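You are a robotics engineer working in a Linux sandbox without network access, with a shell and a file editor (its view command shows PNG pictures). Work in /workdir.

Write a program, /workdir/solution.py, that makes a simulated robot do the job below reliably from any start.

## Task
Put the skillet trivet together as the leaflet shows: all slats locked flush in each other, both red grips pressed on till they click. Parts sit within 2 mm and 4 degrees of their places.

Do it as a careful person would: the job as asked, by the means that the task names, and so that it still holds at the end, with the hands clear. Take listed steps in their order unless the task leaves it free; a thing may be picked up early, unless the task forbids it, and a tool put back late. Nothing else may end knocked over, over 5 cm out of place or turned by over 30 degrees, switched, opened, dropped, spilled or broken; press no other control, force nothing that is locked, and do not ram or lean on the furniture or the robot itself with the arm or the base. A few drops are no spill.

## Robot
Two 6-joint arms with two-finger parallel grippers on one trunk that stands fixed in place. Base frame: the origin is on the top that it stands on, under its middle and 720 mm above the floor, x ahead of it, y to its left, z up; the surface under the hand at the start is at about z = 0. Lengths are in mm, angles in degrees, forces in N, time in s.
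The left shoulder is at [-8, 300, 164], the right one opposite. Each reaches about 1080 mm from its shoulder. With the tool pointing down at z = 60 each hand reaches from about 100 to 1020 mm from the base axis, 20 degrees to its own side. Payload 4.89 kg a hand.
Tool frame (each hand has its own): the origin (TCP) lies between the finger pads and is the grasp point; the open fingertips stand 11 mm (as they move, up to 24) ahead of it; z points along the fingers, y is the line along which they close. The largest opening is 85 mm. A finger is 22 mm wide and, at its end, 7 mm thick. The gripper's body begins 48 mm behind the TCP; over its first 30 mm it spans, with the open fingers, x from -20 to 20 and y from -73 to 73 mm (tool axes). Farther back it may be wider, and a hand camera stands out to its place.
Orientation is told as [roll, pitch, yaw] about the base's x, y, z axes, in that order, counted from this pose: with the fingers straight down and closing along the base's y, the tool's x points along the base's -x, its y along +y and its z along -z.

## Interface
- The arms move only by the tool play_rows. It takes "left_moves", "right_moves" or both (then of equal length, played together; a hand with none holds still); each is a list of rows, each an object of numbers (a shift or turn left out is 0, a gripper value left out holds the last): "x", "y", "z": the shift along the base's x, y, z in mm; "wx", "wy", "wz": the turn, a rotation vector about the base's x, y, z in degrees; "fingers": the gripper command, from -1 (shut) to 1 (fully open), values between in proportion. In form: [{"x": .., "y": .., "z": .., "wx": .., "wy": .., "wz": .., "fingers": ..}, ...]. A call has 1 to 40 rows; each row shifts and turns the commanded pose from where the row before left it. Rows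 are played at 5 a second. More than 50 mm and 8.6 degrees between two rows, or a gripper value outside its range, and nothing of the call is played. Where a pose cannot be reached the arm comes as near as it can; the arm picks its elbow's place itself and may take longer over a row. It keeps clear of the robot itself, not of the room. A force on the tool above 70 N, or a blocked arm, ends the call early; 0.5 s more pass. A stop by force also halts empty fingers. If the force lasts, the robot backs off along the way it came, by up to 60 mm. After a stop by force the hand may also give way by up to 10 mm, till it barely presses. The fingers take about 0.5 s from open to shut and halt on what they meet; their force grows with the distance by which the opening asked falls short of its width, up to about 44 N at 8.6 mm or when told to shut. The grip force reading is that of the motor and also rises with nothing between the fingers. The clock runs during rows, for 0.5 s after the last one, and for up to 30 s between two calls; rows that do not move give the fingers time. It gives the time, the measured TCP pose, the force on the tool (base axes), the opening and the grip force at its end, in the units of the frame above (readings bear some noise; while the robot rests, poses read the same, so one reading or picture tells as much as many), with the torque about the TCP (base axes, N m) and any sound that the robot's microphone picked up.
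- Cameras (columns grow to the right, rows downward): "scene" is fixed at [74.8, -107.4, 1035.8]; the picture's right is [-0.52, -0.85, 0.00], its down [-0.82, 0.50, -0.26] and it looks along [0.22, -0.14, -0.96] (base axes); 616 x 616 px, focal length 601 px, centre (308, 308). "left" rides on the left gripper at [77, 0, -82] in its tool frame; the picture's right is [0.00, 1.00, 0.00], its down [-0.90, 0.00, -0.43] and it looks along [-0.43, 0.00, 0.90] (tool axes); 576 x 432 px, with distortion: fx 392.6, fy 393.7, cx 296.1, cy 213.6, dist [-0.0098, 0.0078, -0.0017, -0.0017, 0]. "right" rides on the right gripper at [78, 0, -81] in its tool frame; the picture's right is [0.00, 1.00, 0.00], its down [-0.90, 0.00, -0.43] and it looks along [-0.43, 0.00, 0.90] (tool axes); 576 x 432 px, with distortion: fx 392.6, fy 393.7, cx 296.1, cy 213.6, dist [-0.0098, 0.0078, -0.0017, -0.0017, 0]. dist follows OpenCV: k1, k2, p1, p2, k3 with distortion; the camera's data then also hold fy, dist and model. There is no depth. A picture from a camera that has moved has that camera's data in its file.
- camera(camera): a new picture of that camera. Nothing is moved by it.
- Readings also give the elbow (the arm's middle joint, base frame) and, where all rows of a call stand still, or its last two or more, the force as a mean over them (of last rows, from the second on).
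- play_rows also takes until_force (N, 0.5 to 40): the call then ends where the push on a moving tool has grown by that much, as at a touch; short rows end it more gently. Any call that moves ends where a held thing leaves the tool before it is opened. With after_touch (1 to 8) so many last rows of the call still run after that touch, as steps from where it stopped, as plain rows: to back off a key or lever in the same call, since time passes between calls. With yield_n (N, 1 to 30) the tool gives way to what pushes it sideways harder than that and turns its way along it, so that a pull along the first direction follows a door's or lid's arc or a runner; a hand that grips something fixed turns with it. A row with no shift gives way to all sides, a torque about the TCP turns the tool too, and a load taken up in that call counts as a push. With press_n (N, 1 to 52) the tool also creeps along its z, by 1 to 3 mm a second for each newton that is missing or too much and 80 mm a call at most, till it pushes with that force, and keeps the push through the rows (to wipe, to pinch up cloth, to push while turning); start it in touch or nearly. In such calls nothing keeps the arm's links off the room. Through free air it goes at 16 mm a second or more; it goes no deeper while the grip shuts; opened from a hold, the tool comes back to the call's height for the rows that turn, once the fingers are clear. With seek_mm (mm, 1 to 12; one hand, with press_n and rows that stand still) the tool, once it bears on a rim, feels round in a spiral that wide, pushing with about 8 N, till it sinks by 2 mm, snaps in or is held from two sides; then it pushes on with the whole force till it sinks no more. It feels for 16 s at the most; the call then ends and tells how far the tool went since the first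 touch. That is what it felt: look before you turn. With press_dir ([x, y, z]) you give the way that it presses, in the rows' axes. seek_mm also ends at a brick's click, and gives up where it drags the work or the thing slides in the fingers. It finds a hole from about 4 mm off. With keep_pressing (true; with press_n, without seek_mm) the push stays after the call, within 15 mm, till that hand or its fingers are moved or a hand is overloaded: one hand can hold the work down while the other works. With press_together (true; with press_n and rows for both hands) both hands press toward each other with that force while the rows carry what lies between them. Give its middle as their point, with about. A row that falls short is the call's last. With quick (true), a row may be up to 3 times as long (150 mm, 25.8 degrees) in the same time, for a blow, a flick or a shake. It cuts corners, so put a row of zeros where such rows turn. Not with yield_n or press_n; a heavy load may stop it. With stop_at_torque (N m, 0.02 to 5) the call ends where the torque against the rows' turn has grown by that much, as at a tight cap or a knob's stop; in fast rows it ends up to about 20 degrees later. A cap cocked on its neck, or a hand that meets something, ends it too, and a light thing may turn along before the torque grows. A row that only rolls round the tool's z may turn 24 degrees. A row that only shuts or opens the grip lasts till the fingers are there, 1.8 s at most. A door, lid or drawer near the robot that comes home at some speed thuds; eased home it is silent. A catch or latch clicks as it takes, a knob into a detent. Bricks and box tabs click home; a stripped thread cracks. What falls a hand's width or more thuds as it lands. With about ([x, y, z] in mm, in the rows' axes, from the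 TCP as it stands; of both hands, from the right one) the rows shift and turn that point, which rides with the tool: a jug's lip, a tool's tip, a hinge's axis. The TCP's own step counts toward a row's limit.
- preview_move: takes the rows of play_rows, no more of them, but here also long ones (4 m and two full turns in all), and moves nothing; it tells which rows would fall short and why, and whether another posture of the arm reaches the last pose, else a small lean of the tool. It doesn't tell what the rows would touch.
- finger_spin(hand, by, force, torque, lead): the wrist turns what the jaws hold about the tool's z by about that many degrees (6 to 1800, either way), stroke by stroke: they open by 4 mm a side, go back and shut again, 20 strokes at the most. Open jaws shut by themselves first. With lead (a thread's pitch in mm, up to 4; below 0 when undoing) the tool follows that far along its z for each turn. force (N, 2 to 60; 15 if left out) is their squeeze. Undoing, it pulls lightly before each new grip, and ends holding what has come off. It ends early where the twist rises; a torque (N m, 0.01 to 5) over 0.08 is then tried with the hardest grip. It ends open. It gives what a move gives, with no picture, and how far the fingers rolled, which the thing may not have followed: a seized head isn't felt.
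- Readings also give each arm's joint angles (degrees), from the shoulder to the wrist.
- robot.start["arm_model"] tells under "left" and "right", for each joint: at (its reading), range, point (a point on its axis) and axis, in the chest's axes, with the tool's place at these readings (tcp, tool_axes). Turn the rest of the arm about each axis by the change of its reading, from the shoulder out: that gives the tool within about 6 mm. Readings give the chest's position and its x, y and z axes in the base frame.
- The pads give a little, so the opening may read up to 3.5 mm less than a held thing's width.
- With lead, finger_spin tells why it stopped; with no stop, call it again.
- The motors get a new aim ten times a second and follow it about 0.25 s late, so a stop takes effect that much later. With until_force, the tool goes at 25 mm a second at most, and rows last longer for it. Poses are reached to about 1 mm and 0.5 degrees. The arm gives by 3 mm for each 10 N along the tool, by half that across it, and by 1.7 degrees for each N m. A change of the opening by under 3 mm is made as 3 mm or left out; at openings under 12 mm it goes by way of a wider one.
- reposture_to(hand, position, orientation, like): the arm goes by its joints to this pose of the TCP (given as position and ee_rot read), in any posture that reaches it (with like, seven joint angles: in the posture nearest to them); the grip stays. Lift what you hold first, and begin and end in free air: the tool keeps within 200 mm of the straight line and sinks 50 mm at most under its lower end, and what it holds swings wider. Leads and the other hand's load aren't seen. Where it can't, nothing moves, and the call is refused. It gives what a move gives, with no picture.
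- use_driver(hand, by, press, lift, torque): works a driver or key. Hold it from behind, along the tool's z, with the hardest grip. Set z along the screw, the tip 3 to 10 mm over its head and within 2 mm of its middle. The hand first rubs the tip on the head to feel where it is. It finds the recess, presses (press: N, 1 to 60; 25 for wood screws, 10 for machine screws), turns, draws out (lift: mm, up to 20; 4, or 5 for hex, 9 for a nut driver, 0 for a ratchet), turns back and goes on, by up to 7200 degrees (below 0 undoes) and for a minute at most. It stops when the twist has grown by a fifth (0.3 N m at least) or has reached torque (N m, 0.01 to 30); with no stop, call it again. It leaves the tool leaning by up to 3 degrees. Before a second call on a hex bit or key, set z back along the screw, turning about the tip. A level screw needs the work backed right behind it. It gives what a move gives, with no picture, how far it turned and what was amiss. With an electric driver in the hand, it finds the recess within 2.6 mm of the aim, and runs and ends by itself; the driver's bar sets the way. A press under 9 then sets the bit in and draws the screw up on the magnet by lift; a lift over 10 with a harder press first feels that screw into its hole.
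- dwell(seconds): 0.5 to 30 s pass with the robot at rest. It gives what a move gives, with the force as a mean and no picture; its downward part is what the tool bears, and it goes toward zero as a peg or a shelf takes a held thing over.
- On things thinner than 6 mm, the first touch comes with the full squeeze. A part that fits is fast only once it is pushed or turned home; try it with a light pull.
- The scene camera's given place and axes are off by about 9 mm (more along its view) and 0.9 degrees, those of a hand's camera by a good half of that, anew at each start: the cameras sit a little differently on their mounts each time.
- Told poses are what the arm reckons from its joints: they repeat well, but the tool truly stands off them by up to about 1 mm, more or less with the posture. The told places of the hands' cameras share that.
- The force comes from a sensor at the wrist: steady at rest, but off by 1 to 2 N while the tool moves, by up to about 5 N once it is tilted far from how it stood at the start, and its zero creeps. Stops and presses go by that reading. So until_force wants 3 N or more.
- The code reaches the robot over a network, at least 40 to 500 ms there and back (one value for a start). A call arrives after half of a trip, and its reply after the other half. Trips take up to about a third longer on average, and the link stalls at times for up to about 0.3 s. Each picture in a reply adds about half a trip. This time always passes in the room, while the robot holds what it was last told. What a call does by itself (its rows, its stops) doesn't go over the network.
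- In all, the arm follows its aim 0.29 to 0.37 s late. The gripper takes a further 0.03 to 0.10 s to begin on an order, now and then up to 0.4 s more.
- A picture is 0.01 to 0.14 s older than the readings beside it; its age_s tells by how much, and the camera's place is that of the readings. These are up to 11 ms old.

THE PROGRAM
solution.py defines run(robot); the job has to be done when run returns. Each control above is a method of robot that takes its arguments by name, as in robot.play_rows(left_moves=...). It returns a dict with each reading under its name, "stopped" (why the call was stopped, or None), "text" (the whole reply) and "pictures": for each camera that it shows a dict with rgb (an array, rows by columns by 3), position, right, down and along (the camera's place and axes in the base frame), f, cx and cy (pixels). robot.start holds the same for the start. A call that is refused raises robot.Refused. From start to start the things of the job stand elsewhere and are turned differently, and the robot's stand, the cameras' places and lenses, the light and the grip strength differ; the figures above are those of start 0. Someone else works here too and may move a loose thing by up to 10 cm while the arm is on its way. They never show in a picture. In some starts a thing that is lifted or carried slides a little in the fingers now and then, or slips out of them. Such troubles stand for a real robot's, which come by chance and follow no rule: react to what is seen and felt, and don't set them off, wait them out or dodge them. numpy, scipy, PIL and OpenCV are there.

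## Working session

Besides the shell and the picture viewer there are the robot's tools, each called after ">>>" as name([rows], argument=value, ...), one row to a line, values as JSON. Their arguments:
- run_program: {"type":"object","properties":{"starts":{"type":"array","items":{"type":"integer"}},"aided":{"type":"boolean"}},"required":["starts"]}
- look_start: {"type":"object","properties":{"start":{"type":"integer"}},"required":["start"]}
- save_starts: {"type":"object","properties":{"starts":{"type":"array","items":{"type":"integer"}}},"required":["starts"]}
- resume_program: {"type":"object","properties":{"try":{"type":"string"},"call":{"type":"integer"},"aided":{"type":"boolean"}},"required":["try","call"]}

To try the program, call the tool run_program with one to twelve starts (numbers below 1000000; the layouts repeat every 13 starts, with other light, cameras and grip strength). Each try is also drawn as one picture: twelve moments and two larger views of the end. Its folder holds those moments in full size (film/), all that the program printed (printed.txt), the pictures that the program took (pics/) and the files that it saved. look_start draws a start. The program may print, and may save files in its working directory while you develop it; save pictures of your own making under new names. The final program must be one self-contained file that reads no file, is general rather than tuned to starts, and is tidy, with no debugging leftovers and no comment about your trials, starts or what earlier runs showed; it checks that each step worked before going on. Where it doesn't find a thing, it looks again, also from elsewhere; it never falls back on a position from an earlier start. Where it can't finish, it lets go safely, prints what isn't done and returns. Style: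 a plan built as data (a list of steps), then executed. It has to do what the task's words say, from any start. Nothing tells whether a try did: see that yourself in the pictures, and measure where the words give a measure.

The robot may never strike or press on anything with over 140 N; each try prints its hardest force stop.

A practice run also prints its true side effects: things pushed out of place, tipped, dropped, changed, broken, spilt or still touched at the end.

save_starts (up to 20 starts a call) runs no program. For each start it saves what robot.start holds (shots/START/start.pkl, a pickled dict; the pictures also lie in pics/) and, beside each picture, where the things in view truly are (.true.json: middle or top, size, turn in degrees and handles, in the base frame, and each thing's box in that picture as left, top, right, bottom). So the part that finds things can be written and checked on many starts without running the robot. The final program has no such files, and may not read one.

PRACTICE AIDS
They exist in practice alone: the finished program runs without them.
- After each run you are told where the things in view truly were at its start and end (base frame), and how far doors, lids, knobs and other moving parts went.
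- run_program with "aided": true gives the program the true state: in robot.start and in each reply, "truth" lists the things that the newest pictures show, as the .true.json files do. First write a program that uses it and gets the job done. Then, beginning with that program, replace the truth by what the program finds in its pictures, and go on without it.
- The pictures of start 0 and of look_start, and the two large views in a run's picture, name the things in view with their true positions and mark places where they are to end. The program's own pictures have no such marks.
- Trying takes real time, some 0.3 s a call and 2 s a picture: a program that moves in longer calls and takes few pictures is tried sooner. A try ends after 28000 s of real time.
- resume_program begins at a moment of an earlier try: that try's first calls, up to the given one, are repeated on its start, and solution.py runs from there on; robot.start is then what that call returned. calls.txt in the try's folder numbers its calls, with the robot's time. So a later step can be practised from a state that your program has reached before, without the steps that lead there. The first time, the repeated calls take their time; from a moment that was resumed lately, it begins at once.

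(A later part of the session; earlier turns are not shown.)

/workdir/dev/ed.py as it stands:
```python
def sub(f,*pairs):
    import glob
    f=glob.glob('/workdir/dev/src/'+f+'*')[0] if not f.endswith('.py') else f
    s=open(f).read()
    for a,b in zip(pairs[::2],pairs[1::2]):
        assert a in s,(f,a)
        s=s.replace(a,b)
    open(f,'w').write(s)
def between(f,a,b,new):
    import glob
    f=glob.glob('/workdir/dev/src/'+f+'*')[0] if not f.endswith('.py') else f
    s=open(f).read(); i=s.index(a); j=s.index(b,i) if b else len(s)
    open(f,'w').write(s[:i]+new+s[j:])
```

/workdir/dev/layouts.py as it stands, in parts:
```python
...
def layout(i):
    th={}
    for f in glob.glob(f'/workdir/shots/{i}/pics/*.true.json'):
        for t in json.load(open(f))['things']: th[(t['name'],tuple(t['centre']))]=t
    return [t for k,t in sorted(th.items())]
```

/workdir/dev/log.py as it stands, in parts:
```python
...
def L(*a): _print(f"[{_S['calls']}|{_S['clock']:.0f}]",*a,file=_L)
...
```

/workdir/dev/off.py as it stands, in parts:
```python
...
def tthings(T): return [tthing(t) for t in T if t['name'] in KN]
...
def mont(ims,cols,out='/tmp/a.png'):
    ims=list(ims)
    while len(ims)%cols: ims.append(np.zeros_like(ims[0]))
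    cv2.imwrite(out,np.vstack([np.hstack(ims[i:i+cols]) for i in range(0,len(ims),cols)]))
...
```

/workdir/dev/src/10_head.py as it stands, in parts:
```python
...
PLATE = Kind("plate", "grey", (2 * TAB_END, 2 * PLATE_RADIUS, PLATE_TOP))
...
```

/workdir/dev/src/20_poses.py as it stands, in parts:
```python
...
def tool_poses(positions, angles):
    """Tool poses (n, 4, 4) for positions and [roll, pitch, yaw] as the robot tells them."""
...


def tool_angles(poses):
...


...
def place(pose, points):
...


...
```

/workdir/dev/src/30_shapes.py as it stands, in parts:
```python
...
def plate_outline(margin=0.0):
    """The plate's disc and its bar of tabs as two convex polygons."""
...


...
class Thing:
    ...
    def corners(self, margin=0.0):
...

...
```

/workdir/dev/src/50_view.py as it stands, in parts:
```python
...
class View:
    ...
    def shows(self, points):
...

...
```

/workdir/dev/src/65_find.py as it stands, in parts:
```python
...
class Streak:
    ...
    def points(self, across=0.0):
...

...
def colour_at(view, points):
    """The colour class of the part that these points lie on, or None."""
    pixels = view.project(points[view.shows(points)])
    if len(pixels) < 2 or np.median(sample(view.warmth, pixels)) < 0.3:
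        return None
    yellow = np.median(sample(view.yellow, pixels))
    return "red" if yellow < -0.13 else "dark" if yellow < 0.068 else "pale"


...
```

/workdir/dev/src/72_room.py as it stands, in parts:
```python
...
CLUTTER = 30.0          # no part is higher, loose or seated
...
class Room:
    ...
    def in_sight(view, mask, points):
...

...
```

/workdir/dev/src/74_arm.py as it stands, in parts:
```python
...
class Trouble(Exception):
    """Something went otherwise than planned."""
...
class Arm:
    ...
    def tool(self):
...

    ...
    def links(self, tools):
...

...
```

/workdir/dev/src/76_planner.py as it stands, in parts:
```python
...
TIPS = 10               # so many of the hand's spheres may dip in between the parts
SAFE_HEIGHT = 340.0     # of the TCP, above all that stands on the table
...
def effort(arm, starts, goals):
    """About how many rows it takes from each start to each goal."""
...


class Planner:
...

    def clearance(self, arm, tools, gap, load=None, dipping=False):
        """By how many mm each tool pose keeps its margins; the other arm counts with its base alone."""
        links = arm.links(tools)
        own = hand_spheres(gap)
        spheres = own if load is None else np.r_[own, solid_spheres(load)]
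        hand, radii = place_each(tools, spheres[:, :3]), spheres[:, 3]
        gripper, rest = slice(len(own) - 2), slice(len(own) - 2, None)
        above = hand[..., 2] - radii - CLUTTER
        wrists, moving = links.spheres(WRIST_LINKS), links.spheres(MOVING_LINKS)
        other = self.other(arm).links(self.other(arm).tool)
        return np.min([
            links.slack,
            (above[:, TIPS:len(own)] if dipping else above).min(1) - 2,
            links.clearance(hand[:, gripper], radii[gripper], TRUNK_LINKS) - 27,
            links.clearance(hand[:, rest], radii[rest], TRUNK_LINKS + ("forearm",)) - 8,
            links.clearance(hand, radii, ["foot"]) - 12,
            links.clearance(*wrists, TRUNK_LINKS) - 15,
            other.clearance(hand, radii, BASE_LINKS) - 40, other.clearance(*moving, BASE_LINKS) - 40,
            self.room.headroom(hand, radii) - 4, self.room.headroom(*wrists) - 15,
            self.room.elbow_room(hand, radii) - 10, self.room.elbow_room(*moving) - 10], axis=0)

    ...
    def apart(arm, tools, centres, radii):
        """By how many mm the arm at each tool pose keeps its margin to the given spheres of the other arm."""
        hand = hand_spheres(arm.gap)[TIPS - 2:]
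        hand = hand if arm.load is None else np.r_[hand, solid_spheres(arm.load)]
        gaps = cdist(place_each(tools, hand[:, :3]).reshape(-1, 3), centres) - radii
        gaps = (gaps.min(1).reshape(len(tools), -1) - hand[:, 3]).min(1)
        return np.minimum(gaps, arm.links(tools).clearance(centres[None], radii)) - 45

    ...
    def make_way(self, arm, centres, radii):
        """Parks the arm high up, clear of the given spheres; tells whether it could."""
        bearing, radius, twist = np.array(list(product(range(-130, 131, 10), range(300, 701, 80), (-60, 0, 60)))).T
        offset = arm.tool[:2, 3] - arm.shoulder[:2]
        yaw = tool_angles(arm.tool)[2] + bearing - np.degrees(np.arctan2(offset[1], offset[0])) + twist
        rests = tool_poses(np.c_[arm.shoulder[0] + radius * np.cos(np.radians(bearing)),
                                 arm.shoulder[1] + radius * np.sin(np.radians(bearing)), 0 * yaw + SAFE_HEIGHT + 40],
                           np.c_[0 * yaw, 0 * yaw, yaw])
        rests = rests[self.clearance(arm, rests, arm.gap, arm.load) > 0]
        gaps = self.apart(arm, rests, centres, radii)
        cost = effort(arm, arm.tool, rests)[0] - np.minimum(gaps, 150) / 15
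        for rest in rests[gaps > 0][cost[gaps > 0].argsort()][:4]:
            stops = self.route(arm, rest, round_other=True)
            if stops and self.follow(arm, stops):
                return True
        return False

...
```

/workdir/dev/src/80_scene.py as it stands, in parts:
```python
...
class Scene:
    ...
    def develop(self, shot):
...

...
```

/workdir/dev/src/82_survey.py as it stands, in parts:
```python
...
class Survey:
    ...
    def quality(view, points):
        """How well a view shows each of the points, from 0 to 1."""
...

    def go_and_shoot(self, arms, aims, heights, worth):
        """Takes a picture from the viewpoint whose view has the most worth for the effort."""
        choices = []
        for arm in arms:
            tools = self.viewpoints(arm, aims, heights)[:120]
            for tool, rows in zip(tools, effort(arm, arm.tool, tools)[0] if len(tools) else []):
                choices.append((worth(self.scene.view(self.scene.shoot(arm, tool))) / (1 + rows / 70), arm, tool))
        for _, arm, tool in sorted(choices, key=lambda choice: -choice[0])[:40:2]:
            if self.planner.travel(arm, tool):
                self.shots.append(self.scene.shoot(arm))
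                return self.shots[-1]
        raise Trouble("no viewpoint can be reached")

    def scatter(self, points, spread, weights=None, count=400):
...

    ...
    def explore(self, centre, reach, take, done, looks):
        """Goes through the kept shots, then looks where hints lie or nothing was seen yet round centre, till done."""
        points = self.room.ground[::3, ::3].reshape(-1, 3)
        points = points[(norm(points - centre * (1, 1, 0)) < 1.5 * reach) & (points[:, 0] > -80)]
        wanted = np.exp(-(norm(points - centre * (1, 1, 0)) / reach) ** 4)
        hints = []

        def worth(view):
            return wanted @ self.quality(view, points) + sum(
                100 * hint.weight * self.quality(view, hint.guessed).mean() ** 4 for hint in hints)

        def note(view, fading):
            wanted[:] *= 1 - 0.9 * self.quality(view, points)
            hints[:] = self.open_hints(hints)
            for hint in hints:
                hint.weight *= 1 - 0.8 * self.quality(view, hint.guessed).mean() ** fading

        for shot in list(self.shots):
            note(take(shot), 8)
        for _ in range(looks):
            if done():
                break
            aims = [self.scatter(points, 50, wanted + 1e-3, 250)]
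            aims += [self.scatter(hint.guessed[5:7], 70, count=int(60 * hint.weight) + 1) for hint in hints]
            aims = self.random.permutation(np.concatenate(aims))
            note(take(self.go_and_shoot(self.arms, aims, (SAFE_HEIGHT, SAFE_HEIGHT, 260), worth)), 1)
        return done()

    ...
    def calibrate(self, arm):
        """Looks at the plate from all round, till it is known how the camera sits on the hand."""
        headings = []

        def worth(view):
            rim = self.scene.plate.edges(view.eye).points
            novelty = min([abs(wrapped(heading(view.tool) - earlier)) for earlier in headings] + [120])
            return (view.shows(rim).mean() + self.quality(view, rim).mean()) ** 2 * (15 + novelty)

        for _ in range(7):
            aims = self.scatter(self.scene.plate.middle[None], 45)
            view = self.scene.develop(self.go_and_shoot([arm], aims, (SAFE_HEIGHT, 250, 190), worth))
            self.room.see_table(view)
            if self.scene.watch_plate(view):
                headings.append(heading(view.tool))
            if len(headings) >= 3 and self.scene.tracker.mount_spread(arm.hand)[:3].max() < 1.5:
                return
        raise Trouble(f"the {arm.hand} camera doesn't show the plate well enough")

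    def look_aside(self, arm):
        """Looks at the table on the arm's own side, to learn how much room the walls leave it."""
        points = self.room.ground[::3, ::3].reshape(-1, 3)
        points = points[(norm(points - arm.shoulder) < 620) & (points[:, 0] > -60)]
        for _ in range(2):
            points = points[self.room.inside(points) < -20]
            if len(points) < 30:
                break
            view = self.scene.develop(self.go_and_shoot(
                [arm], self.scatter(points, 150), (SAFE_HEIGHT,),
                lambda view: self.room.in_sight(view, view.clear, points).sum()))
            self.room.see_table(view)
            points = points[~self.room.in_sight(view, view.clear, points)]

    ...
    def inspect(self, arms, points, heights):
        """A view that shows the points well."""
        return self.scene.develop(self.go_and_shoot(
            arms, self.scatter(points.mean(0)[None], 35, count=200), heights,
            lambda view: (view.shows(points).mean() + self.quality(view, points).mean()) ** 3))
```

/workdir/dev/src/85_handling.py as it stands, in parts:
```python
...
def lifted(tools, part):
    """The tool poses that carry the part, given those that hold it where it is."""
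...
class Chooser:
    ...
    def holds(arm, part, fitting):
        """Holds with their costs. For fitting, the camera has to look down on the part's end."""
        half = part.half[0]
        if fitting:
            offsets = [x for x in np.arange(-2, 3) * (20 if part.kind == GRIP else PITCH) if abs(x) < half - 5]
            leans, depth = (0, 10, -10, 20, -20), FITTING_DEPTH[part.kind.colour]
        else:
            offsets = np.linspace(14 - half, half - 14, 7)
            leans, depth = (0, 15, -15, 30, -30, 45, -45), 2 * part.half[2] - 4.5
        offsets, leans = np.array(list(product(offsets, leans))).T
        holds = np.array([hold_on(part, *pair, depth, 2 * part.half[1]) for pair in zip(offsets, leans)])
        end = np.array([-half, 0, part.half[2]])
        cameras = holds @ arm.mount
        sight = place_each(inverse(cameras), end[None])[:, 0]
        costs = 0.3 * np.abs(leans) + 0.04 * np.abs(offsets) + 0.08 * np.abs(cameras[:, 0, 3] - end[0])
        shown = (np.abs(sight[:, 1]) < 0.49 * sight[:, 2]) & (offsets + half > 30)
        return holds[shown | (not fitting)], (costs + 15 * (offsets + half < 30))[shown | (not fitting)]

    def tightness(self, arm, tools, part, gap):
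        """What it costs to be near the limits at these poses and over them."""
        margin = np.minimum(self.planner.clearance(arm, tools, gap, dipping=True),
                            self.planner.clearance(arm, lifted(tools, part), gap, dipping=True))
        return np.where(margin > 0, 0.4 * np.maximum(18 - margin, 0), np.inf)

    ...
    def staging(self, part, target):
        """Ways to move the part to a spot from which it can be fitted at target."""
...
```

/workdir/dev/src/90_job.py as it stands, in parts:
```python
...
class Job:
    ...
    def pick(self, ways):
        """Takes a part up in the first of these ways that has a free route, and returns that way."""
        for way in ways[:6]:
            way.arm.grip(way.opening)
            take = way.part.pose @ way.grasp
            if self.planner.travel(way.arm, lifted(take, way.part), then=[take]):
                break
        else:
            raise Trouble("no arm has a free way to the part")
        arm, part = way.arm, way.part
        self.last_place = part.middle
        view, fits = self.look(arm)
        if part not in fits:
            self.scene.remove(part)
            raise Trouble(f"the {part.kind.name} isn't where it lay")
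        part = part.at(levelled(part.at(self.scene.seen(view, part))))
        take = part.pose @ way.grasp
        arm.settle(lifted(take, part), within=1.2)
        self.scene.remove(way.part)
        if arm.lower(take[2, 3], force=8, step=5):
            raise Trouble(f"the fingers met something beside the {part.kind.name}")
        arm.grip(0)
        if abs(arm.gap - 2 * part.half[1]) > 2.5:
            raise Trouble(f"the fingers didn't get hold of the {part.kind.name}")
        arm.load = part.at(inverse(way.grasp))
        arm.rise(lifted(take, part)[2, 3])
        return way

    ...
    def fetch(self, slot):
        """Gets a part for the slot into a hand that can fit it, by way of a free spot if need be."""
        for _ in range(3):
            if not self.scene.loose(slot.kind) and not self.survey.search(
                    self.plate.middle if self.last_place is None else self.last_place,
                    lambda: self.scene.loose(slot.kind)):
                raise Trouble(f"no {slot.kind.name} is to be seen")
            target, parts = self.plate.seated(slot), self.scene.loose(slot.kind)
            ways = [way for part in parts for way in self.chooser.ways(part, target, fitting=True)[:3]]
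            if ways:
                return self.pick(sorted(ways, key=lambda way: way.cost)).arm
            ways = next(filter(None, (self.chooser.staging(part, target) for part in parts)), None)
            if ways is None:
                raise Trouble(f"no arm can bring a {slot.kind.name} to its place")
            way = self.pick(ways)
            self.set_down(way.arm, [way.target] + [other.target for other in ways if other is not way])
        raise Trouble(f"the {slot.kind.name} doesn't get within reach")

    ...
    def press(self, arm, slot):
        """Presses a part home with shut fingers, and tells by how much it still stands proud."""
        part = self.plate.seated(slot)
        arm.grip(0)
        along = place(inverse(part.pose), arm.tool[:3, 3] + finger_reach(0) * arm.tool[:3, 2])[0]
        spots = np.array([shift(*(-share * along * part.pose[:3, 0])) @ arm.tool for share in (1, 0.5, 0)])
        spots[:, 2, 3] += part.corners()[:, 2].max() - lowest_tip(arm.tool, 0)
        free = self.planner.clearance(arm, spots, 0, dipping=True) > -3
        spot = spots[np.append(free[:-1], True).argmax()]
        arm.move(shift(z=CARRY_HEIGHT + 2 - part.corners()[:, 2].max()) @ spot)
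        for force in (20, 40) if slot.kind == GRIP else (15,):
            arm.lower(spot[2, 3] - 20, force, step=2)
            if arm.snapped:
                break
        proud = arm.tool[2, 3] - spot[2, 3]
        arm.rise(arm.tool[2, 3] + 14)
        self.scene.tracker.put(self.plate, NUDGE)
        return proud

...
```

```bash
cd /workdir && cat dev/log.py dev/off.py dev/ed.py dev/mocks.sh dev/build.py; wc -l dev/mock.py
```

```text
# ---- dev logging (not part of the final program)
import sys,pickle,time,os
np.set_printoptions(precision=2,suppress=True,linewidth=200)
_L=open('log.txt','w',buffering=1); _t0=time.time(); _S={'n':0,'calls':0,'clock':0,'truth':None,'shots':[]}
import builtins
_print=builtins.print
def L(*a): _print(f"[{_S['calls']}|{_S['clock']:.0f}]",*a,file=_L)
def st(T): return np.r_[T[:3,3],tool_angles(T)].round(1).tolist()
def nm(t): return ''.join(w[0] for w in t.kind.name.split())+('' if t.roll==0 else f'/{t.roll}')+f"({t.middle[0]:.1f},{t.middle[1]:.1f},{t.middle[2]:.1f})@{heading(t.pose):.1f}"
class Spy:
    def __init__(s,r): s.r=r; s.start=r.start; s.Refused=r.Refused
    def __getattr__(s,name):
        def f(**kw):
            rep=getattr(s.r,name)(**kw); _S['calls']+=1
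            if rep.get('clock'): _S['clock']=rep['clock']
            if rep.get('truth'): _S['truth']=rep['truth']
            if name=='preview_move':
                if 'fall short' in rep['text']: L('PREVIEW',rep['text'][:200])
            elif name!='camera':
                h='left' if 'left_moves' in kw else 'right'; rows=kw.get(h+'_moves',[])
                ex=[l for l in rep['text'].split('\n') if l.startswith('heard')]
                L(' ',h[0],len(rows),{k:v for k,v in kw.items() if not k.endswith('moves')} or '',rep[h+'_position'],rep[h+'_ee_rot'],'F',rep[h+'_ft_force'],'gap',rep[h+'_finger_gap'],(rep['stopped'] or '')[:110],ex or '')
            return rep
        return f
def wrap(cls,name,after):
    f=getattr(cls,name)
    def g(*a,**k):
        t=time.process_time(); r=f(*a,**k); after(r,time.process_time()-t,*a,**k); return r
    setattr(cls,name,g)
def terr(t):
    best=None
    for q in _S['truth'] or []:
        n={'trivet plate':'plate','trivet grip':'red grip'}.get(q['name'],q['name'])
        if n==t.kind.name:
            e=np.r_[t.middle[:2]-q['centre'][:2],wrapped(heading(t.pose)-q['yaw']-(90 if t.kind==GRIP else 0),180)]
            if best is None or norm(e[:2])<norm(best[:2]): best=e
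    return '' if best is None else f'err{best.round(1).tolist()}'
def _shot(r,dt,s,arm,tool=None):
    if tool is None:
        r.n=_S['n']; _S['n']+=1; L('SHOT',r.n,arm.hand,st(r.tool))
        d=dict(vars(r)); d['picture']=dict(r.picture); d['picture']['rgb']=cv2.imencode('.png',np.asarray(r.picture['rgb']))[1]
        d.update(correction=s.tracker.correction(arm.hand),tint=s.tints[arm.hand],truth=_S['truth'],things=[(t.kind.name,t.pose,t.roll,[SLOTS.index(k) for k in t.filled]) for t in s.things],load=arm.load and (arm.load.kind.name,arm.load.pose,arm.load.roll))
        pickle.dump(d,open(f'shot{r.n:03d}.pkl','wb'))
wrap(Scene,'shoot',_shot)
wrap(Scene,'watch_plate',lambda r,dt,s,v,*a:L('   plate',r and f'{r.in_view:.2f} {r.support:.2f} {nm(s.plate)} {terr(s.plate)}','known' if s.plate_known else 'UNKNOWN',s.tracker.correction(v.hand),s.tracker.mount_spread(v.hand).max().round(2)))
wrap(Scene,'watch_parts',lambda r,dt,s,v,*a:L('   parts',len(r),'of',len(s.parts),'hints',len(s.hints),f'{dt:.1f}s'))
wrap(Scene,'add',lambda r,dt,s,p,*a:L('   +',nm(p),terr(p)))
wrap(Scene,'remove',lambda r,dt,s,p:L('   -',nm(p)))
wrap(Planner,'route',lambda r,dt,s,arm,goal,round_other:(r is None or len(r)>2 or dt>.5) and L('  route',arm.hand,st(goal),r and len(r),round_other,f'{dt:.1f}s'))
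wrap(Planner,'make_way',lambda r,dt,s,arm,*a:L('  make_way',arm.hand,r,f'{dt:.1f}s'))
def print(*a): L('PRINT',*a); _print(*[str(x)[:150] for x in a])
wrap(Job,'pick',lambda r,dt,s,ways:L('PICKED',r.arm.hand,nm(r.part),f'cost {r.cost:.1f}','grasp',st(r.grasp),'open',r.opening))
wrap(Job,'measure_load',lambda r,dt,s,arm,v:L('   load',st(inverse(arm.load.pose))))
wrap(Job,'aim',lambda r,dt,s,arm,slot:L('AIM',SLOTS.index(slot),st(r),'now',st(arm.tool)))
wrap(Job,'press',lambda r,dt,s,arm,slot:L('PRESS proud',round(r,2),arm.snapped))
wrap(Job,'check',lambda r,dt,s,arm,slot:L('CHECK',SLOTS.index(slot),f'{r[0].in_view:.2f} {r[0].support:.2f} ends {r[0].ends_found},{r[0].ends_missing}',r[1]))
wrap(Chooser,'staging',lambda r,dt,s,p,t:L('STAGING',nm(p),[(w.arm.hand,round(w.cost),nm(w.target)) for w in r[:2]],f'{dt:.1f}s'))
_run=run
wrap(Job,'__init__',lambda r,dt,s,robot:_S.update(job=s))
def dump(name):
    j=_S['job']; room=j.scene.room; rd={k:v for k,v in j.arms[0].readings.items()}
    pickle.dump(dict(height=room.height,outline=room.outline,things=[(t.kind.name,t.pose,t.roll,[SLOTS.index(k) for k in t.filled]) for t in j.scene.things],readings=rd,mounts=[a.mount for a in j.arms],state=j.scene.tracker.state[:12]),open(name,'wb'))
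wrap(Survey,'find_parts',lambda r,dt,s:(dump('survey.pkl'),L('SURVEY done',len(s.scene.parts))))
def run(robot):
    try: _run(Spy(robot))
    finally: dump('end.pkl'); _print(_S['n'],'shots; real',round(time.time()-_t0),'cpu',round(time.process_time()))
# offline helpers: exec this
import sys,glob,pickle,time,json
for _f in sorted(glob.glob('/workdir/dev/src/*.py')): exec(compile(open(_f).read(),_f,'exec'))
np.set_printoptions(precision=2,suppress=True,linewidth=170)
SH={'left':np.array([60,420,164.]),'right':np.array([60,-420,164.])}
def tool_of(last,h): return shift(*last[h+'_position'])@turn('xyz',last[h+'_ee_rot'])@FINGERS_DOWN
def shot(run,n):
    d=pickle.load(open(glob.glob((run if run[0]=='/' else f'/workdir/runs/{run}*')+f'/shot{n:03d}.pkl')[0],'rb')); d['picture']['rgb']=cv2.imdecode(d['picture']['rgb'],-1)
    s=Shot.__new__(Shot); s.__dict__.update(d)
    s.things=[Thing(KN[k],p,r,[SLOTS[i] for i in f]) for k,p,r,f in d['things']]
    s.load=d['load'] and Thing(KN[d['load'][0]],d['load'][1],d['load'][2]); return s
def sview(s,corr=None,margin=6):
    v=View(s,s.correction if corr is None else corr,margin); v.develop(s.tint); return v
def mkview(pic,h,last,delta=np.zeros(6),tint=None,margin=5):
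    rd=dict(last); arms=[Arm.__new__(Arm) for _ in range(2)]
    for a,k in zip(arms,(h,'left' if h=='right' else 'right')): a.hand=k; a.readings=rd; a.shoulder=SH[k]; a.load=None
    arms[0].mount=inverse(arms[0].tool)@camera_pose(pic)
    v=View(Shot(*arms,pic),delta,margin); v.develop(tint); return v
def heightmap(height,outline,things=()):
    im=cv2.applyColorMap((height/270*255).astype('u1'),cv2.COLORMAP_JET); im=cv2.resize(im,None,fx=3,fy=3,interpolation=cv2.INTER_NEAREST)
    px=lambda p:(((p[:,:2]-ROOM_LOW[:2])/CELL+.5)*3)[:,::-1].round().astype('i4')
    cv2.polylines(im,[px(outline)],True,(255,255,255))
    for t in things: cv2.polylines(im,[cv2.convexHull(px(t.corners()))],True,(0,255,0) if t.kind.colour=='pale' else (255,255,0))
    return np.ascontiguousarray(im[::-1,::-1])
KN={k.name:k for k in PART_KINDS}; KN['plate']=PLATE; KN['trivet grip']=GRIP; KN['trivet plate']=PLATE
def tthing(t):
    k=KN[t['name']]; c=t['centre']
    return Thing(k,level_pose(c[0],c[1],4 if k==PLATE else c[2],t['yaw']+(90 if k==GRIP else 0)))
def tthings(T): return [tthing(t) for t in T if t['name'] in KN]
def draw(v,things=(),sc=1,mask=True,gamma=.7,col=(0,255,0)):
    im=((v.rgb[...,::-1]/255.)**gamma*255).astype('u1'); im=cv2.resize(im,None,fx=sc,fy=sc,interpolation=cv2.INTER_CUBIC)
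    if mask:
        cs,_=cv2.findContours((v.clear<.5).astype('u1'),cv2.RETR_LIST,cv2.CHAIN_APPROX_NONE); cv2.drawContours(im,[(c*sc).astype('i4') for c in cs],-1,(255,0,255))
    for t in things:
        p=Probe(v,t,[]); 
        if not len(p.pixels): continue
        o,f=p.residuals(1.5)
        for q,ok in zip((p.pixels+.5)*sc-.5,f&(abs(o)<1.2+.4*p.scale+1.5*p.slack)): cv2.circle(im,(int(round(q[0])),int(round(q[1]))),0 if sc==1 else 1,col if ok else (0,0,255),-1)
    return im
def mont(ims,cols,out='/tmp/a.png'):
    ims=list(ims)
    while len(ims)%cols: ims.append(np.zeros_like(ims[0]))
    cv2.imwrite(out,np.vstack([np.hstack(ims[i:i+cols]) for i in range(0,len(ims),cols)]))
def oldlog(run):
    for e in pickle.load(open(f'/workdir/runs/{run}/log.pkl','rb')):
        if e[1]!='scene': yield e[0],e[1],e[2]['pictures'][e[1]],e[3],e[2].get('truth',[])
exec(open('/workdir/dev/layouts.py').read())
def allpics():
    for i in range(13):
        s=pickle.load(open(f'/workdir/shots/{i}/start.pkl','rb'))
        for h in('left','right'): yield f's{i}{h[0]}',h,s['pictures'][h],s,tthings(layout(i))
    for r in (0,2,3,5,9,11):
        for k,(n,h,pic,last,T) in enumerate(oldlog(f'007_start{r}')): yield f'r{r}.{k}{h[0]}',h,pic,last,tthings(T)

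def loadjob(path):
    S=pickle.load(open(glob.glob(path)[0],'rb'))
    class R: start=S['readings']
    j=Job(R); room=j.scene.room; room.height=S['height']; room.widen(S['outline']); room.measure()
    for a,m in zip(j.arms,S['mounts']): a.mount=m
    for k,p,r,f in S['things']:
        if k=='plate': j.plate.pose=p; j.plate.filled[:]=[SLOTS[i] for i in f]; j.scene.tracker.put(j.plate)
        else: j.scene.add(Thing(KN[k],p,r))
    return j
def terms(planner,*a,**k):
    import inspect,textwrap
    src=open('/workdir/dev/src/76_planner.py').read(); src=textwrap.dedent(src[src.index('    def clearance'):src.index('    @staticmethod\n    def apart')]).replace('np.min([','np.array([').replace('], axis=0)','])')
    g=dict(globals()); exec(src,g); return g['clearance'](planner,*a,**k).T
TERMS='slack floor grip-trunk cam-trunk foot wrist-trunk otherbase otherbase2 head headwrist wall wall2'.split()
def sub(f,*pairs):
    import glob
    f=glob.glob('/workdir/dev/src/'+f+'*')[0] if not f.endswith('.py') else f
    s=open(f).read()
    for a,b in zip(pairs[::2],pairs[1::2]):
        assert a in s,(f,a)
        s=s.replace(a,b)
    open(f,'w').write(s)
def between(f,a,b,new):
    import glob
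    f=glob.glob('/workdir/dev/src/'+f+'*')[0] if not f.endswith('.py') else f
    s=open(f).read(); i=s.index(a); j=s.index(b,i) if b else len(s)
    open(f,'w').write(s[:i]+new+s[j:])
#!/bin/bash
# mocks.sh "layouts" opts...
L="$1"; shift
echo $L | tr ' ' '\n' | xargs -P2 -I{} sh -c "timeout 280 python3 /workdir/dev/mock.py {} $* > /tmp/mock{}.out 2>&1"
for i in $L; do tail -n 40 /tmp/mock$i.out | cut -c1-130 | uniq -c | sed 's/^ *//' | grep -v "put together" | tail -${T:-6}; done
"""build.py [dev-file ...]: concatenates dev/src (+ dev files) into solution.py"""
import sys,glob
def source(extra=()):
    return '\n\n'.join(open(f).read().rstrip('\n')+'\n' for f in sorted(glob.glob('/workdir/dev/src/*.py'))+list(extra))
if __name__=='__main__':
    open('/workdir/solution.py','w').write(source(['/workdir/dev/'+a for a in sys.argv[1:]]))
118 dev/mock.py
```

```bash
cd /workdir && cat dev/mock.py; cat dev/layouts.py; ls runs
```

```text
"""mock.py layout [seed] [move=p] [slip=p]: crude kinematic stand-in with flat rendering, for logic tests only"""
import sys,os,glob,pickle,json
os.environ['OMP_NUM_THREADS']=os.environ['OPENBLAS_NUM_THREADS']='1'
exec(open('/workdir/dev/off.py').read())
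LAY=int(sys.argv[1]); OPT=dict(a.split('=') for a in sys.argv[2:]); SEED=int(OPT.get('seed',0)); rng=np.random.default_rng(SEED*13+LAY)
os.makedirs(f'/tmp/mock{LAY}',exist_ok=True); os.chdir(f'/tmp/mock{LAY}')
for f in glob.glob('shot*'): os.remove(f)
exec(compile(open('/workdir/dev/log.py').read(),'log.py','exec'))
EXTRA={3:[(SHORT_DARK,145,-550,-107)],5:[(SHORT_DARK,103,-601,-137),(SHORT_PALE,190,-583,-93)]}
FACES=[(0,1,3,2),(4,5,7,6),(0,1,5,4),(2,3,7,6),(0,2,6,4),(1,3,7,5)]
COL={'pale':(200,165,105),'dark':(105,68,55),'red':(165,45,45)}
def boxes(t):
    h=np.array(t.kind.size)/2; P=t.pose@turn('x',t.roll)
    if t.kind==GRIP: return [place(P,box_corners(-h+.7,h-.7))]
    s=1 if t.kind.colour=='pale' else -1
    return [place(P,box_corners((a,-6,min(0,-11*s)),(b,6,max(0,-11*s)))) for a,b in zip(np.linspace(-h[0],h[0],9)[:-1],np.linspace(-h[0],h[0],9)[1:])]+[place(P,box_corners((a,-6,min(0,11*s)),(b,6,max(0,11*s)))) for a,b in teeth(t.kind)]
class Mock:
    class Refused(Exception): pass
    def __init__(s):
        s.start=pickle.load(open(f'/workdir/shots/{LAY}/start.pkl','rb')); T=layout(LAY)
        s.things=tthings(T)+[Thing(k,level_pose(x,y,11,a)) for k,x,y,a in EXTRA.get(LAY,[])]
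        s.plate=[t for t in s.things if t.kind==PLATE][0]; s.parts=[t for t in s.things if t is not s.plate]; c=s.plate.middle
        lf=[t for t in T if t['name']=='leaflet']; lx,ly=lf[0]['centre'][:2] if lf else (c[0]+295,c[1]+30)
        s.leaf=np.array([(lx-118,ly-205,0),(lx-118,ly+205,0),(lx+12,ly+205,265),(lx+12,ly-205,265),(lx+118,ly-205,0),(lx+118,ly+205,0)])
        s.ymin=-740 if c[1]<-200 else -560
        s.tool={h:tool_of(s.start,h) for h in HANDS}; s.gap={h:85. for h in HANDS}; s.held={}; s.clock=0; s.seated={}; s.moved=0
        s.mount={h:inverse(s.tool[h])@camera_pose(s.start['pictures'][h]) for h in HANDS}
        s.delta={h:rng.normal(size=6)*[3,3,3,.4,.4,.4] for h in HANDS}
    def reply(s,stopped=None,text=''):
        r=dict(stopped=stopped,text=text,clock=round(s.clock,1),pictures={})
        for h in HANDS: r.update({h+'_position':s.tool[h][:3,3].round(1).tolist(),h+'_ee_rot':tool_angles(s.tool[h]).round(1).tolist(),h+'_finger_gap':s.gap[h],h+'_ft_force':[0,0,0]})
        return r
    def preview_move(s,**k): return dict(text='ok')
    def camera(s,camera):
        h=camera; told=s.tool[h]@s.mount[h]; pic=dict(s.start['pictures'][h]); pic.update(position=told[:3,3],right=told[:3,0],down=told[:3,1],along=told[:3,2],dist=np.zeros(5))
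        cam=told@twist_pose(s.delta[h]); eye=cam[:3,3]; im=np.zeros((864,1152,3),'u1'); im[:]=(120,108,85)
        def poly(P,col):
            Q=place(inverse(cam),np.array(P,float)); R=[]
            for a,b in zip(Q,np.roll(Q,-1,0)):
                if a[2]>20: R.append(a)
                if (a[2]>20)!=(b[2]>20): R.append(a+(b-a)*(20-a[2])/(b[2]-a[2]))
            if len(R)>2:
                R=np.array(R); px=(R[:,:2]/R[:,2:]*[pic['f'],pic['fy']]+[pic['cx'],pic['cy']]+.25)*2
                cv2.fillPoly(im,[(np.clip(px,-2e4,2e4)*16).round().astype('i4')],[int(v) for v in col],cv2.LINE_8,4)
        poly([(-70,s.ymin,0),(760,s.ymin,0),(760,900,0),(-70,900,0)],(112,140,165))
        a=np.radians(np.arange(0,360,3))
        for z in (-4,0,3.6):
            poly(place(s.plate.pose,np.c_[130*np.cos(a),130*np.sin(a),0*a+z]),(72,68,66))
            poly(place(s.plate.pose,np.array([(-157.5,-43.7,z),(-120,-49,z),(120,-49,z),(157.5,-43.7,z),(157.5,43.7,z),(120,49,z),(-120,49,z),(-157.5,43.7,z)])),(72,68,66))
        B=[(b,COL[t.kind.colour]) for t in s.parts for b in boxes(t)]
        F=[]
        for b,col in B:
            m=b.mean(0)
            for f in FACES:
                q=b[list(f)]; n=unit(q.mean(0)-m)
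                if n@(eye-q[0])>0: F.append((round(q[:,2].mean()),-norm(q.mean(0)-eye),q,np.array(col)*(.55+.45*max(n[2],0))*(.6 if col==COL['pale'] and n[2]>.9 and norm(q[0]-q[1])+norm(q[1]-q[2])<40 and abs(norm(b[0]-b[4])-21.6)>1 and abs(norm(b[0]-b[4])-16.8)>.2 and abs(norm(b[0]-b[4])-14.8)>.2 else 1)))
        for _,_,q,col in sorted(F,key=lambda f:f[:2]): poly(q,col)
        for f in ((4,5,2,3),(0,3,4),(1,2,5),(0,1,2,3)): poly(s.leaf[list(f)],(200,192,180))
        for b in finger_boxes(s.gap[h]):
            b=place(s.tool[h],b)
            if len(b)==8:
                for f in FACES: poly(b[list(f)],(50,50,52))
        im=cv2.GaussianBlur(cv2.resize(im,(576,432),interpolation=cv2.INTER_AREA),(0,0),.6)
        pic['rgb']=np.clip(im+rng.normal(0,1.5,im.shape),0,255).astype('u1')
        tr=[dict(name=t.kind.name,centre=t.middle,yaw=heading(t.pose)-(90 if t.kind==GRIP else 0)) for t in s.things]
        return dict(pictures={h:pic},truth=tr,text='')
    def drop(s,h,slip=False):
        t,_=s.held.pop(h)
        for k in SLOTS:
            q=s.plate.pose@slot_pose(k)
            if not slip and k.kind==t.kind and t.roll==0 and norm((q-t.pose)[:2,3])<1.8 and abs(wrapped(heading(q)-heading(t.pose),180))<1 and t.middle[2]<35: t.pose=q; s.seated[t]=k; return
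        up=(t.pose@turn('x',t.roll))[2,:3]; t.roll=0 if up[2]>.7 else 180 if up[2]<-.7 else 90
        if slip and t.kind!=GRIP: t.roll=int(rng.choice([0,90,90]))
        t.pose=level_pose(*t.middle[:2],t.half[2],heading(t.pose)+(180 if up[1]<-.7 else 0)); L('MOCK put down',nm(t))
    def meddle(s,h):
        near=[t for t in s.things if norm(t.middle-s.tool[h][:3,3])<150 and t not in s.seated and t not in [v[0] for v in s.held.values()]]
        if not near or s.moved>=3 or rng.random()>float(OPT.get('move',0)): return
        t=near[rng.integers(len(near))]; old=t.pose
        for _ in range(30):
            d=unit(rng.normal(size=2))*rng.uniform(30,100); t.pose=shift(*d)@old@turn('z',rng.normal()*10)
            P=lambda u:np.r_[u.top(),place(u.pose,rim_edges().points)] if u.kind==PLATE else u.top()
            if all(cdist(P(t)[:,:2],P(u)[:,:2]).min()>22 for u in s.things if u is not t and u not in s.seated) and cdist(P(t)[:,:2],[SH['left'][:2],SH['right'][:2],(0,0)]).min()>95 and P(t)[:,0].max()<s.leaf[0,0]-10 and P(t)[:,1].min()>s.ymin and P(t)[:,0].min()>-60:
                s.moved+=1; L('MOCK moved',nm(t))
                for u,k in s.seated.items(): u.pose=s.plate.pose@slot_pose(k)
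                return
        t.pose=old
    def play_rows(s,until_force=None,**k):
        h='left' if 'left_moves' in k else 'right'; rows=k[h+'_moves']; assert 0<len(rows)<=40; s.clock+=.8
        for i,r in enumerate(rows):
            d=np.array([r.get(a,0) for a in('x','y','z','wx','wy','wz')],float); s.clock+=.2
            if norm(d[:3])>50 or norm(d[3:])>8.6: raise s.Refused(f'row too long {d}')
            T=s.tool[h].copy(); T[:3,3]+=d[:3]; T[:3,:3]=twist_pose(d)[:3,:3]@T[:3,:3]; s.tool[h]=T
            if Linkage(SH[h],T[None]).slack[0]<-4: L('MOCK LIMIT',h,Linkage(SH[h],T[None]).angles)
            if until_force and 'z' in r:
                if h in s.held: t=s.held[h][0].at(T@s.held[h][1]); gap=t.corners()[:,2].min()-(8 if s.plate.distance(t.middle*(1,1,0))<1 else 0)
                else:
                    tip=place(T,np.array([0,0,finger_reach(s.gap[h])])); gap=lowest_tip(T,s.gap[h])-max([0]+[t.corners()[:,2].max() for t in s.parts if s.gap[h]<5 and t.distance(np.r_[tip[:2],t.middle[2]])<8])
                if gap<0:
                    T[2,3]-=gap
                    if h in s.held: s.held[h][0].pose=T@s.held[h][1]
                    return s.reply('stopped: the force on the tool changed by as much as was asked','heard: snap')
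            if h in s.held:
                s.held[h][0].pose=T@s.held[h][1]
                if norm(d[:2])>10 and rng.random()<float(OPT.get('slip',0)) and s.plate.distance(s.held[h][0].middle*(1,1,0))>110: s.drop(h,True); s.gap[h]=0; return s.reply('stopped: the held thing left the tool')
            if 'fingers' in r:
                g=(r['fingers']+1)*42.5
                if h in s.held and g>s.gap[h]:
                    t=s.held[h][0]
                    if any(o!=h and v[0] is t for o,v in s.held.items()): s.held.pop(h)
                    else: s.drop(h)
                if h not in s.held and g<s.gap[h]:
                    for t in s.parts:
                        if t.distance(place(T,np.array([[0,y,finger_reach(12)-z] for y in(-5,0,5) for z in (2,6)]))).min()<0:
                            rel=inverse(T)@t.pose; w=abs(rel[1,:3])@t.half*2; rel[1,3]=0; s.held[h]=(t,rel); g=round(w); s.seated.pop(t,None); break
                if h not in s.held or g>s.gap[h] or g>0: s.gap[h]=g
        if not until_force: s.meddle(h)
        return s.reply()
m=Mock(); run(m); _print('RESULT',LAY,'seated',len(s:=m.seated),'clock',round(m.clock),'moved',m.moved)
import json,glob
def layout(i):
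    th={}
    for f in glob.glob(f'/workdir/shots/{i}/pics/*.true.json'):
        for t in json.load(open(f))['things']: th[(t['name'],tuple(t['centre']))]=t
    return [t for k,t in sorted(th.items())]
002_start1
003_start4
004_start4
005_start0
006_start4
007_start0
007_start11
007_start2
007_start3
007_start5
007_start9
008_start0
009_start4
```

```bash
cd /workdir && cat > /tmp/lay.py <<'E'
exec(open('/workdir/dev/off.py').read())
ims=[]
for i in range(13):
    im=np.full((330,460,3),255,'u1')
    px=lambda p:np.c_[230-p[:,1]*.3,300-p[:,0]*.3].round().astype('i4')
    for y in (420,-420): cv2.circle(im,tuple(px(np.array([[60,y]]))[0].tolist()),22,(200,100,0),2)
    for t in tthings(layout(i)):
        col={'pale':(0,190,230),'dark':(20,50,110),'red':(0,0,255),'grey':(90,90,90)}[t.kind.colour]
        if t.kind==PLATE:
            for o in plate_outline(): cv2.fillConvexPoly(im,cv2.convexHull(px(place(t.pose,o))),col)
        else: cv2.fillConvexPoly(im,cv2.convexHull(px(t.corners())),col)
    cv2.putText(im,str(i),(5,20),0,.7,(0,0,0),2); cv2.rectangle(im,(0,0),(459,329),(0,0,0))
    ims.append(im)
mont(ims,4)
E
OMP_NUM_THREADS=1 python3 /tmp/lay.py
```

```text
(no output)
```

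View /tmp/a.png

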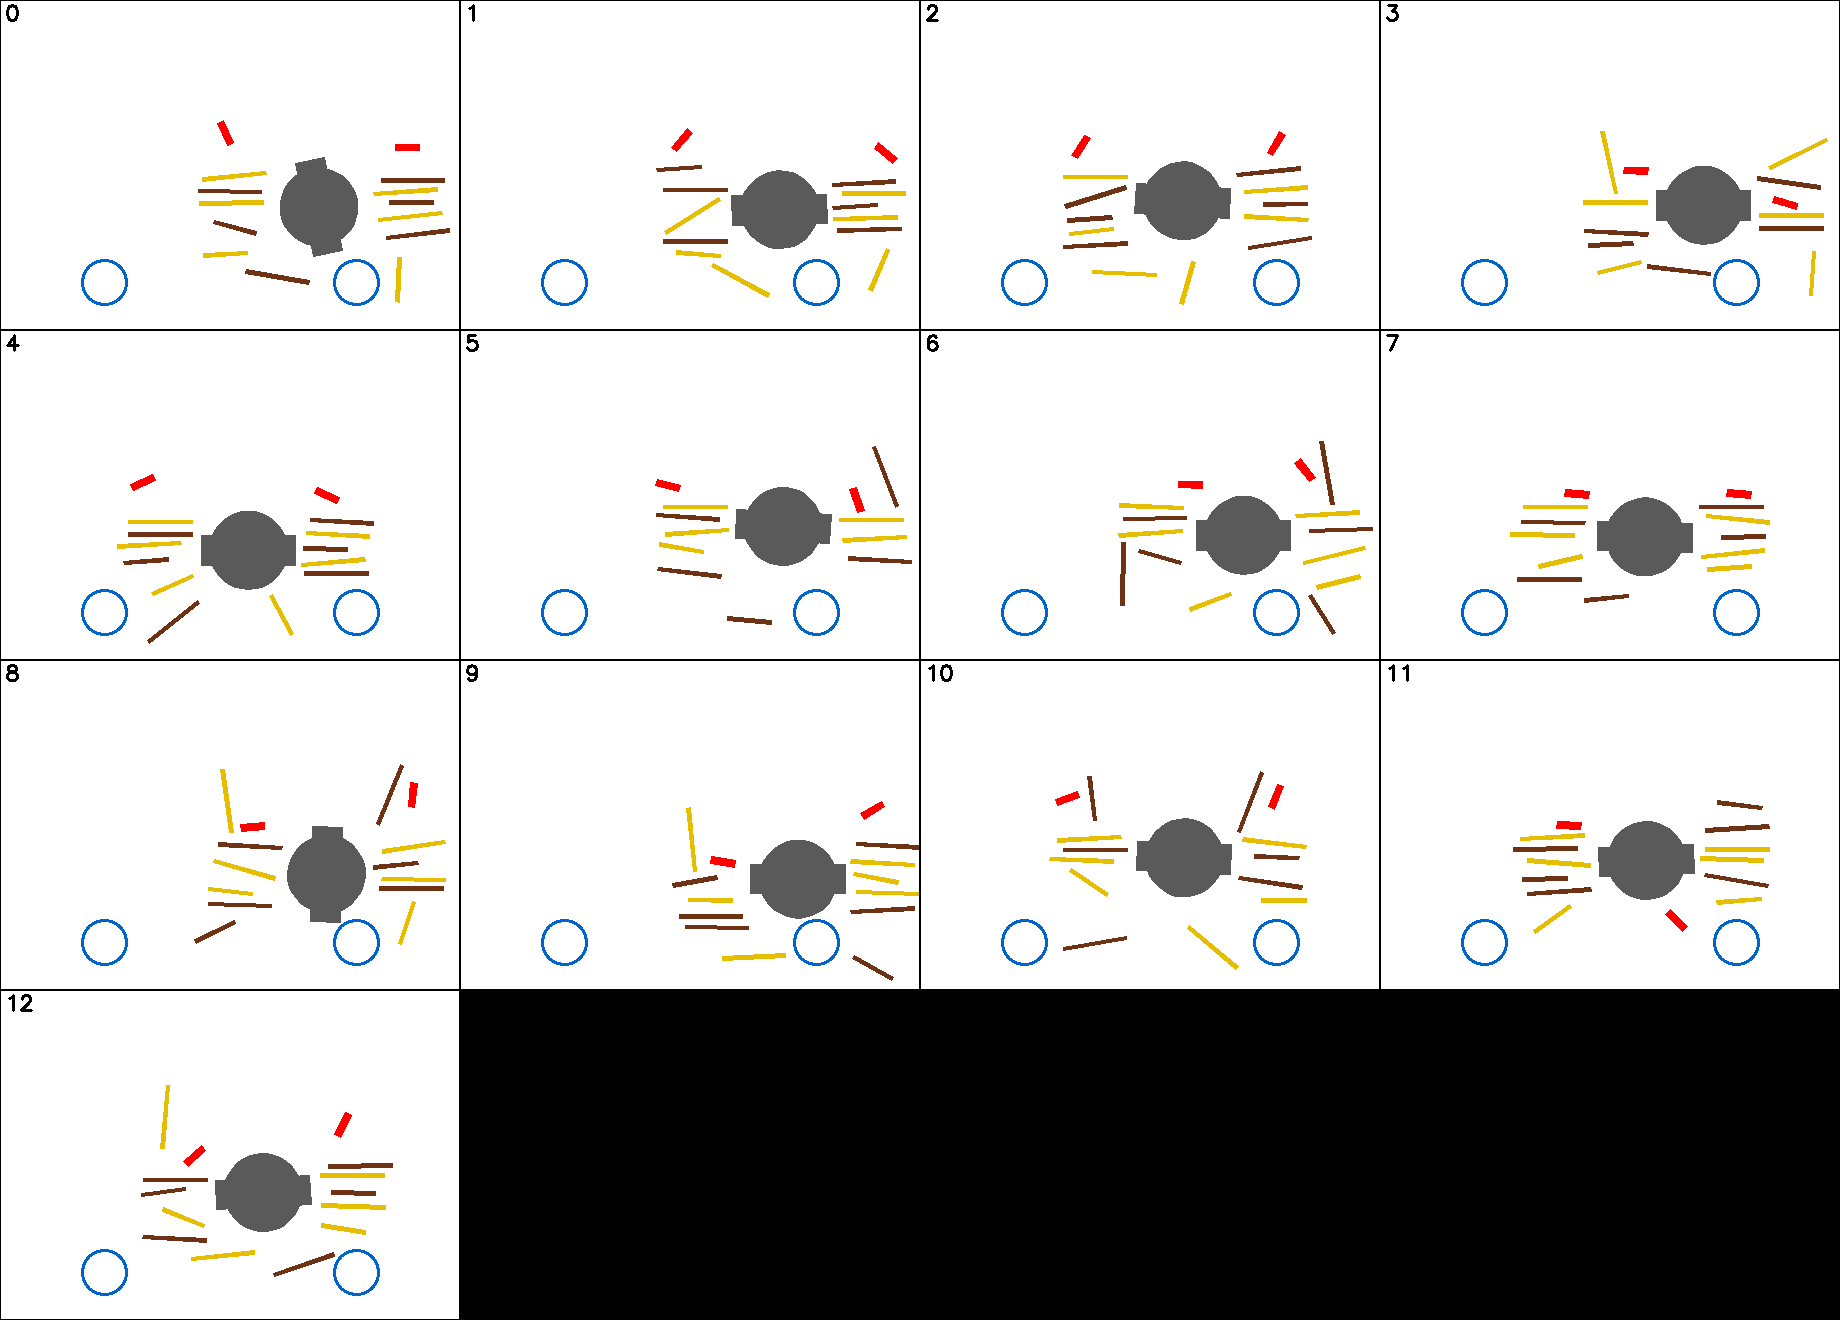

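```bash
cd /workdir && cat > /tmp/e.py <<'E'
exec(open('/workdir/dev/ed.py').read())
sub('76','''    def clearance(self, arm, tools, gap, load=None, dipping=False):
        """By how many mm each tool pose keeps its margins; the other arm counts with its base alone."""''',
'''    def clearance(self, arm, tools, gap, load=None, dip_under=None):
        """By how many mm each tool pose keeps its margins; the other arm counts with its base alone.

        With dip_under, the fingertips alone may go under that height.
        """''',
'''        above = hand[..., 2] - radii - CLUTTER
''','''        lowest = hand[..., 2] - radii
''',
'''            (above[:, TIPS:len(own)] if dipping else above).min(1) - 2,''',
'''            lowest.min(1) - CLUTTER - 2 if dip_under is None else lowest[:, TIPS:len(own)].min(1) - dip_under - 2,''',
'''arm.links(tools).clearance(centres[None], radii)) - 45''','''arm.links(tools).clearance(centres[None], radii)) - 32''')
between('76','        bearing, radius, twist = np.array','        rests = rests[self.clearance','''        bearing, radius, twist, height = np.array(list(product(
            range(-130, 131, 10), range(300, 701, 80), (-60, 0, 60), SAFE_HEIGHT + np.array([40, 160, 280])))).T
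        offset = arm.tool[:2, 3] - arm.shoulder[:2]
        yaw = tool_angles(arm.tool)[2] + bearing - np.degrees(np.arctan2(offset[1], offset[0])) + twist
        rests = tool_poses(np.c_[arm.shoulder[0] + radius * np.cos(np.radians(bearing)),
                                 arm.shoulder[1] + radius * np.sin(np.radians(bearing)), height],
                           np.c_[0 * yaw, 0 * yaw, yaw])
''')
sub('76','''        cost = effort(arm, arm.tool, rests)[0] - np.minimum(gaps, 150) / 15''','''        cost = effort(arm, arm.tool, rests)[0] - np.minimum(gaps, 150) / 15 + rests[:, 2, 3] / 40''')
sub('85','''        margin = np.minimum(self.planner.clearance(arm, tools, gap, dipping=True),
                            self.planner.clearance(arm, lifted(tools, part), gap, dipping=True))''',
'''        margin = np.min([self.planner.clearance(arm, poses, gap, dip_under=part.corners()[:, 2].max())
                         for poses in (tools, lifted(tools, part))], axis=0)''',
'(0, 15, -15, 30, -30, 45, -45)','(0, 15, -15, 30, -30, 38, -38, 45, -45)')
sub('90','self.planner.clearance(arm, spots, 0, dipping=True)','self.planner.clearance(arm, spots, 0, dip_under=CLUTTER)')
sub('82','''        raise Trouble("no viewpoint can be reached")
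''','''        return None
''','''has the most worth for the effort."""''','''has the most worth for the effort, if any is in reach."""''',
'''            note(take(self.go_and_shoot(self.arms, aims, (SAFE_HEIGHT, SAFE_HEIGHT, 260), worth)), 1)
''','''            shot = self.go_and_shoot(self.arms, aims, (SAFE_HEIGHT, SAFE_HEIGHT, 260), worth)
            if shot is not None:
                note(take(shot), 1)
''',
'''            view = self.scene.develop(self.go_and_shoot([arm], aims, (SAFE_HEIGHT, 250, 190), worth))
''','''            shot = self.go_and_shoot([arm], aims, (SAFE_HEIGHT, 250, 190), worth)
            if shot is None:
                continue
            view = self.scene.develop(shot)
''',
'''            if len(points) < 30:
                break
            view = self.scene.develop(self.go_and_shoot(
                [arm], self.scatter(points, 150), (SAFE_HEIGHT,),
                lambda view: self.room.in_sight(view, view.clear, points).sum()))
''','''            shot = len(points) > 30 and self.go_and_shoot(
                [arm], self.scatter(points, 250, count=1500), (SAFE_HEIGHT,),
                lambda view: self.room.in_sight(view, view.clear, points).sum())
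            if not shot:
                break
            view = self.scene.develop(shot)
''',
'''        return self.scene.develop(self.go_and_shoot(
            arms, self.scatter(points.mean(0)[None], 35, count=200), heights,
            lambda view: (view.shows(points).mean() + self.quality(view, points).mean()) ** 3))''',
'''        shot = self.go_and_shoot(arms, self.scatter(points.mean(0)[None], 35, count=200), heights,
                                 lambda view: (view.shows(points).mean() + self.quality(view, points).mean()) ** 3)
        if shot is None:
            raise Trouble("no viewpoint can be reached")
        return self.scene.develop(shot)''')
sub('90','''has a free route, and returns that way."""''','''has a free route, and returns that way or None."""''',
'''            raise Trouble("no arm has a free way to the part")
''','''            return None
''','''            if ways:
                return self.pick(sorted(ways, key=lambda way: way.cost)).arm
            ways = next(filter(None, (self.chooser.staging(part, target) for part in parts)), None)
            if ways is None:
                raise Trouble(f"no arm can bring a {slot.kind.name} to its place")
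            way = self.pick(ways)
''','''            way = self.pick(sorted(ways, key=lambda way: way.cost))
            if way is not None:
                return way.arm
            ways = next(filter(None, (self.chooser.staging(part, target) for part in parts)), [])
            way = self.pick(ways)
            if way is None:
                raise Trouble(f"no arm can bring a {slot.kind.name} to its place")
''')
sub('/workdir/dev/log.py',"lambda r,dt,s,ways:L('PICKED',","lambda r,dt,s,ways:L('NO PICK',len(ways)) if r is None else L('PICKED',")
E
python3 /tmp/e.py && dev/mocks.sh "4 0"
```

```text
8 seat part 7, a long dark slat: the long dark slat doesn't sit well in the fingers
1 Not done: seat part 7, a long dark slat; seat part 8, a long dark slat; seat part 9, a long dark slat; seat part 10, a long dark s
1 52 shots; real 67 cpu 67
1 RESULT 4 seated 6 clock 386 moved 0
8 seat part 7, a long dark slat: the long dark slat doesn't sit well in the fingers
1 Not done: seat part 7, a long dark slat; seat part 8, a long dark slat; seat part 9, a long dark slat; seat part 10, a long dark s
1 47 shots; real 36 cpu 36
1 RESULT 0 seated 6 clock 329 moved 0
```

```bash
cd /workdir && python3 dev/build.py log.py
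```

```text
(no output)
```

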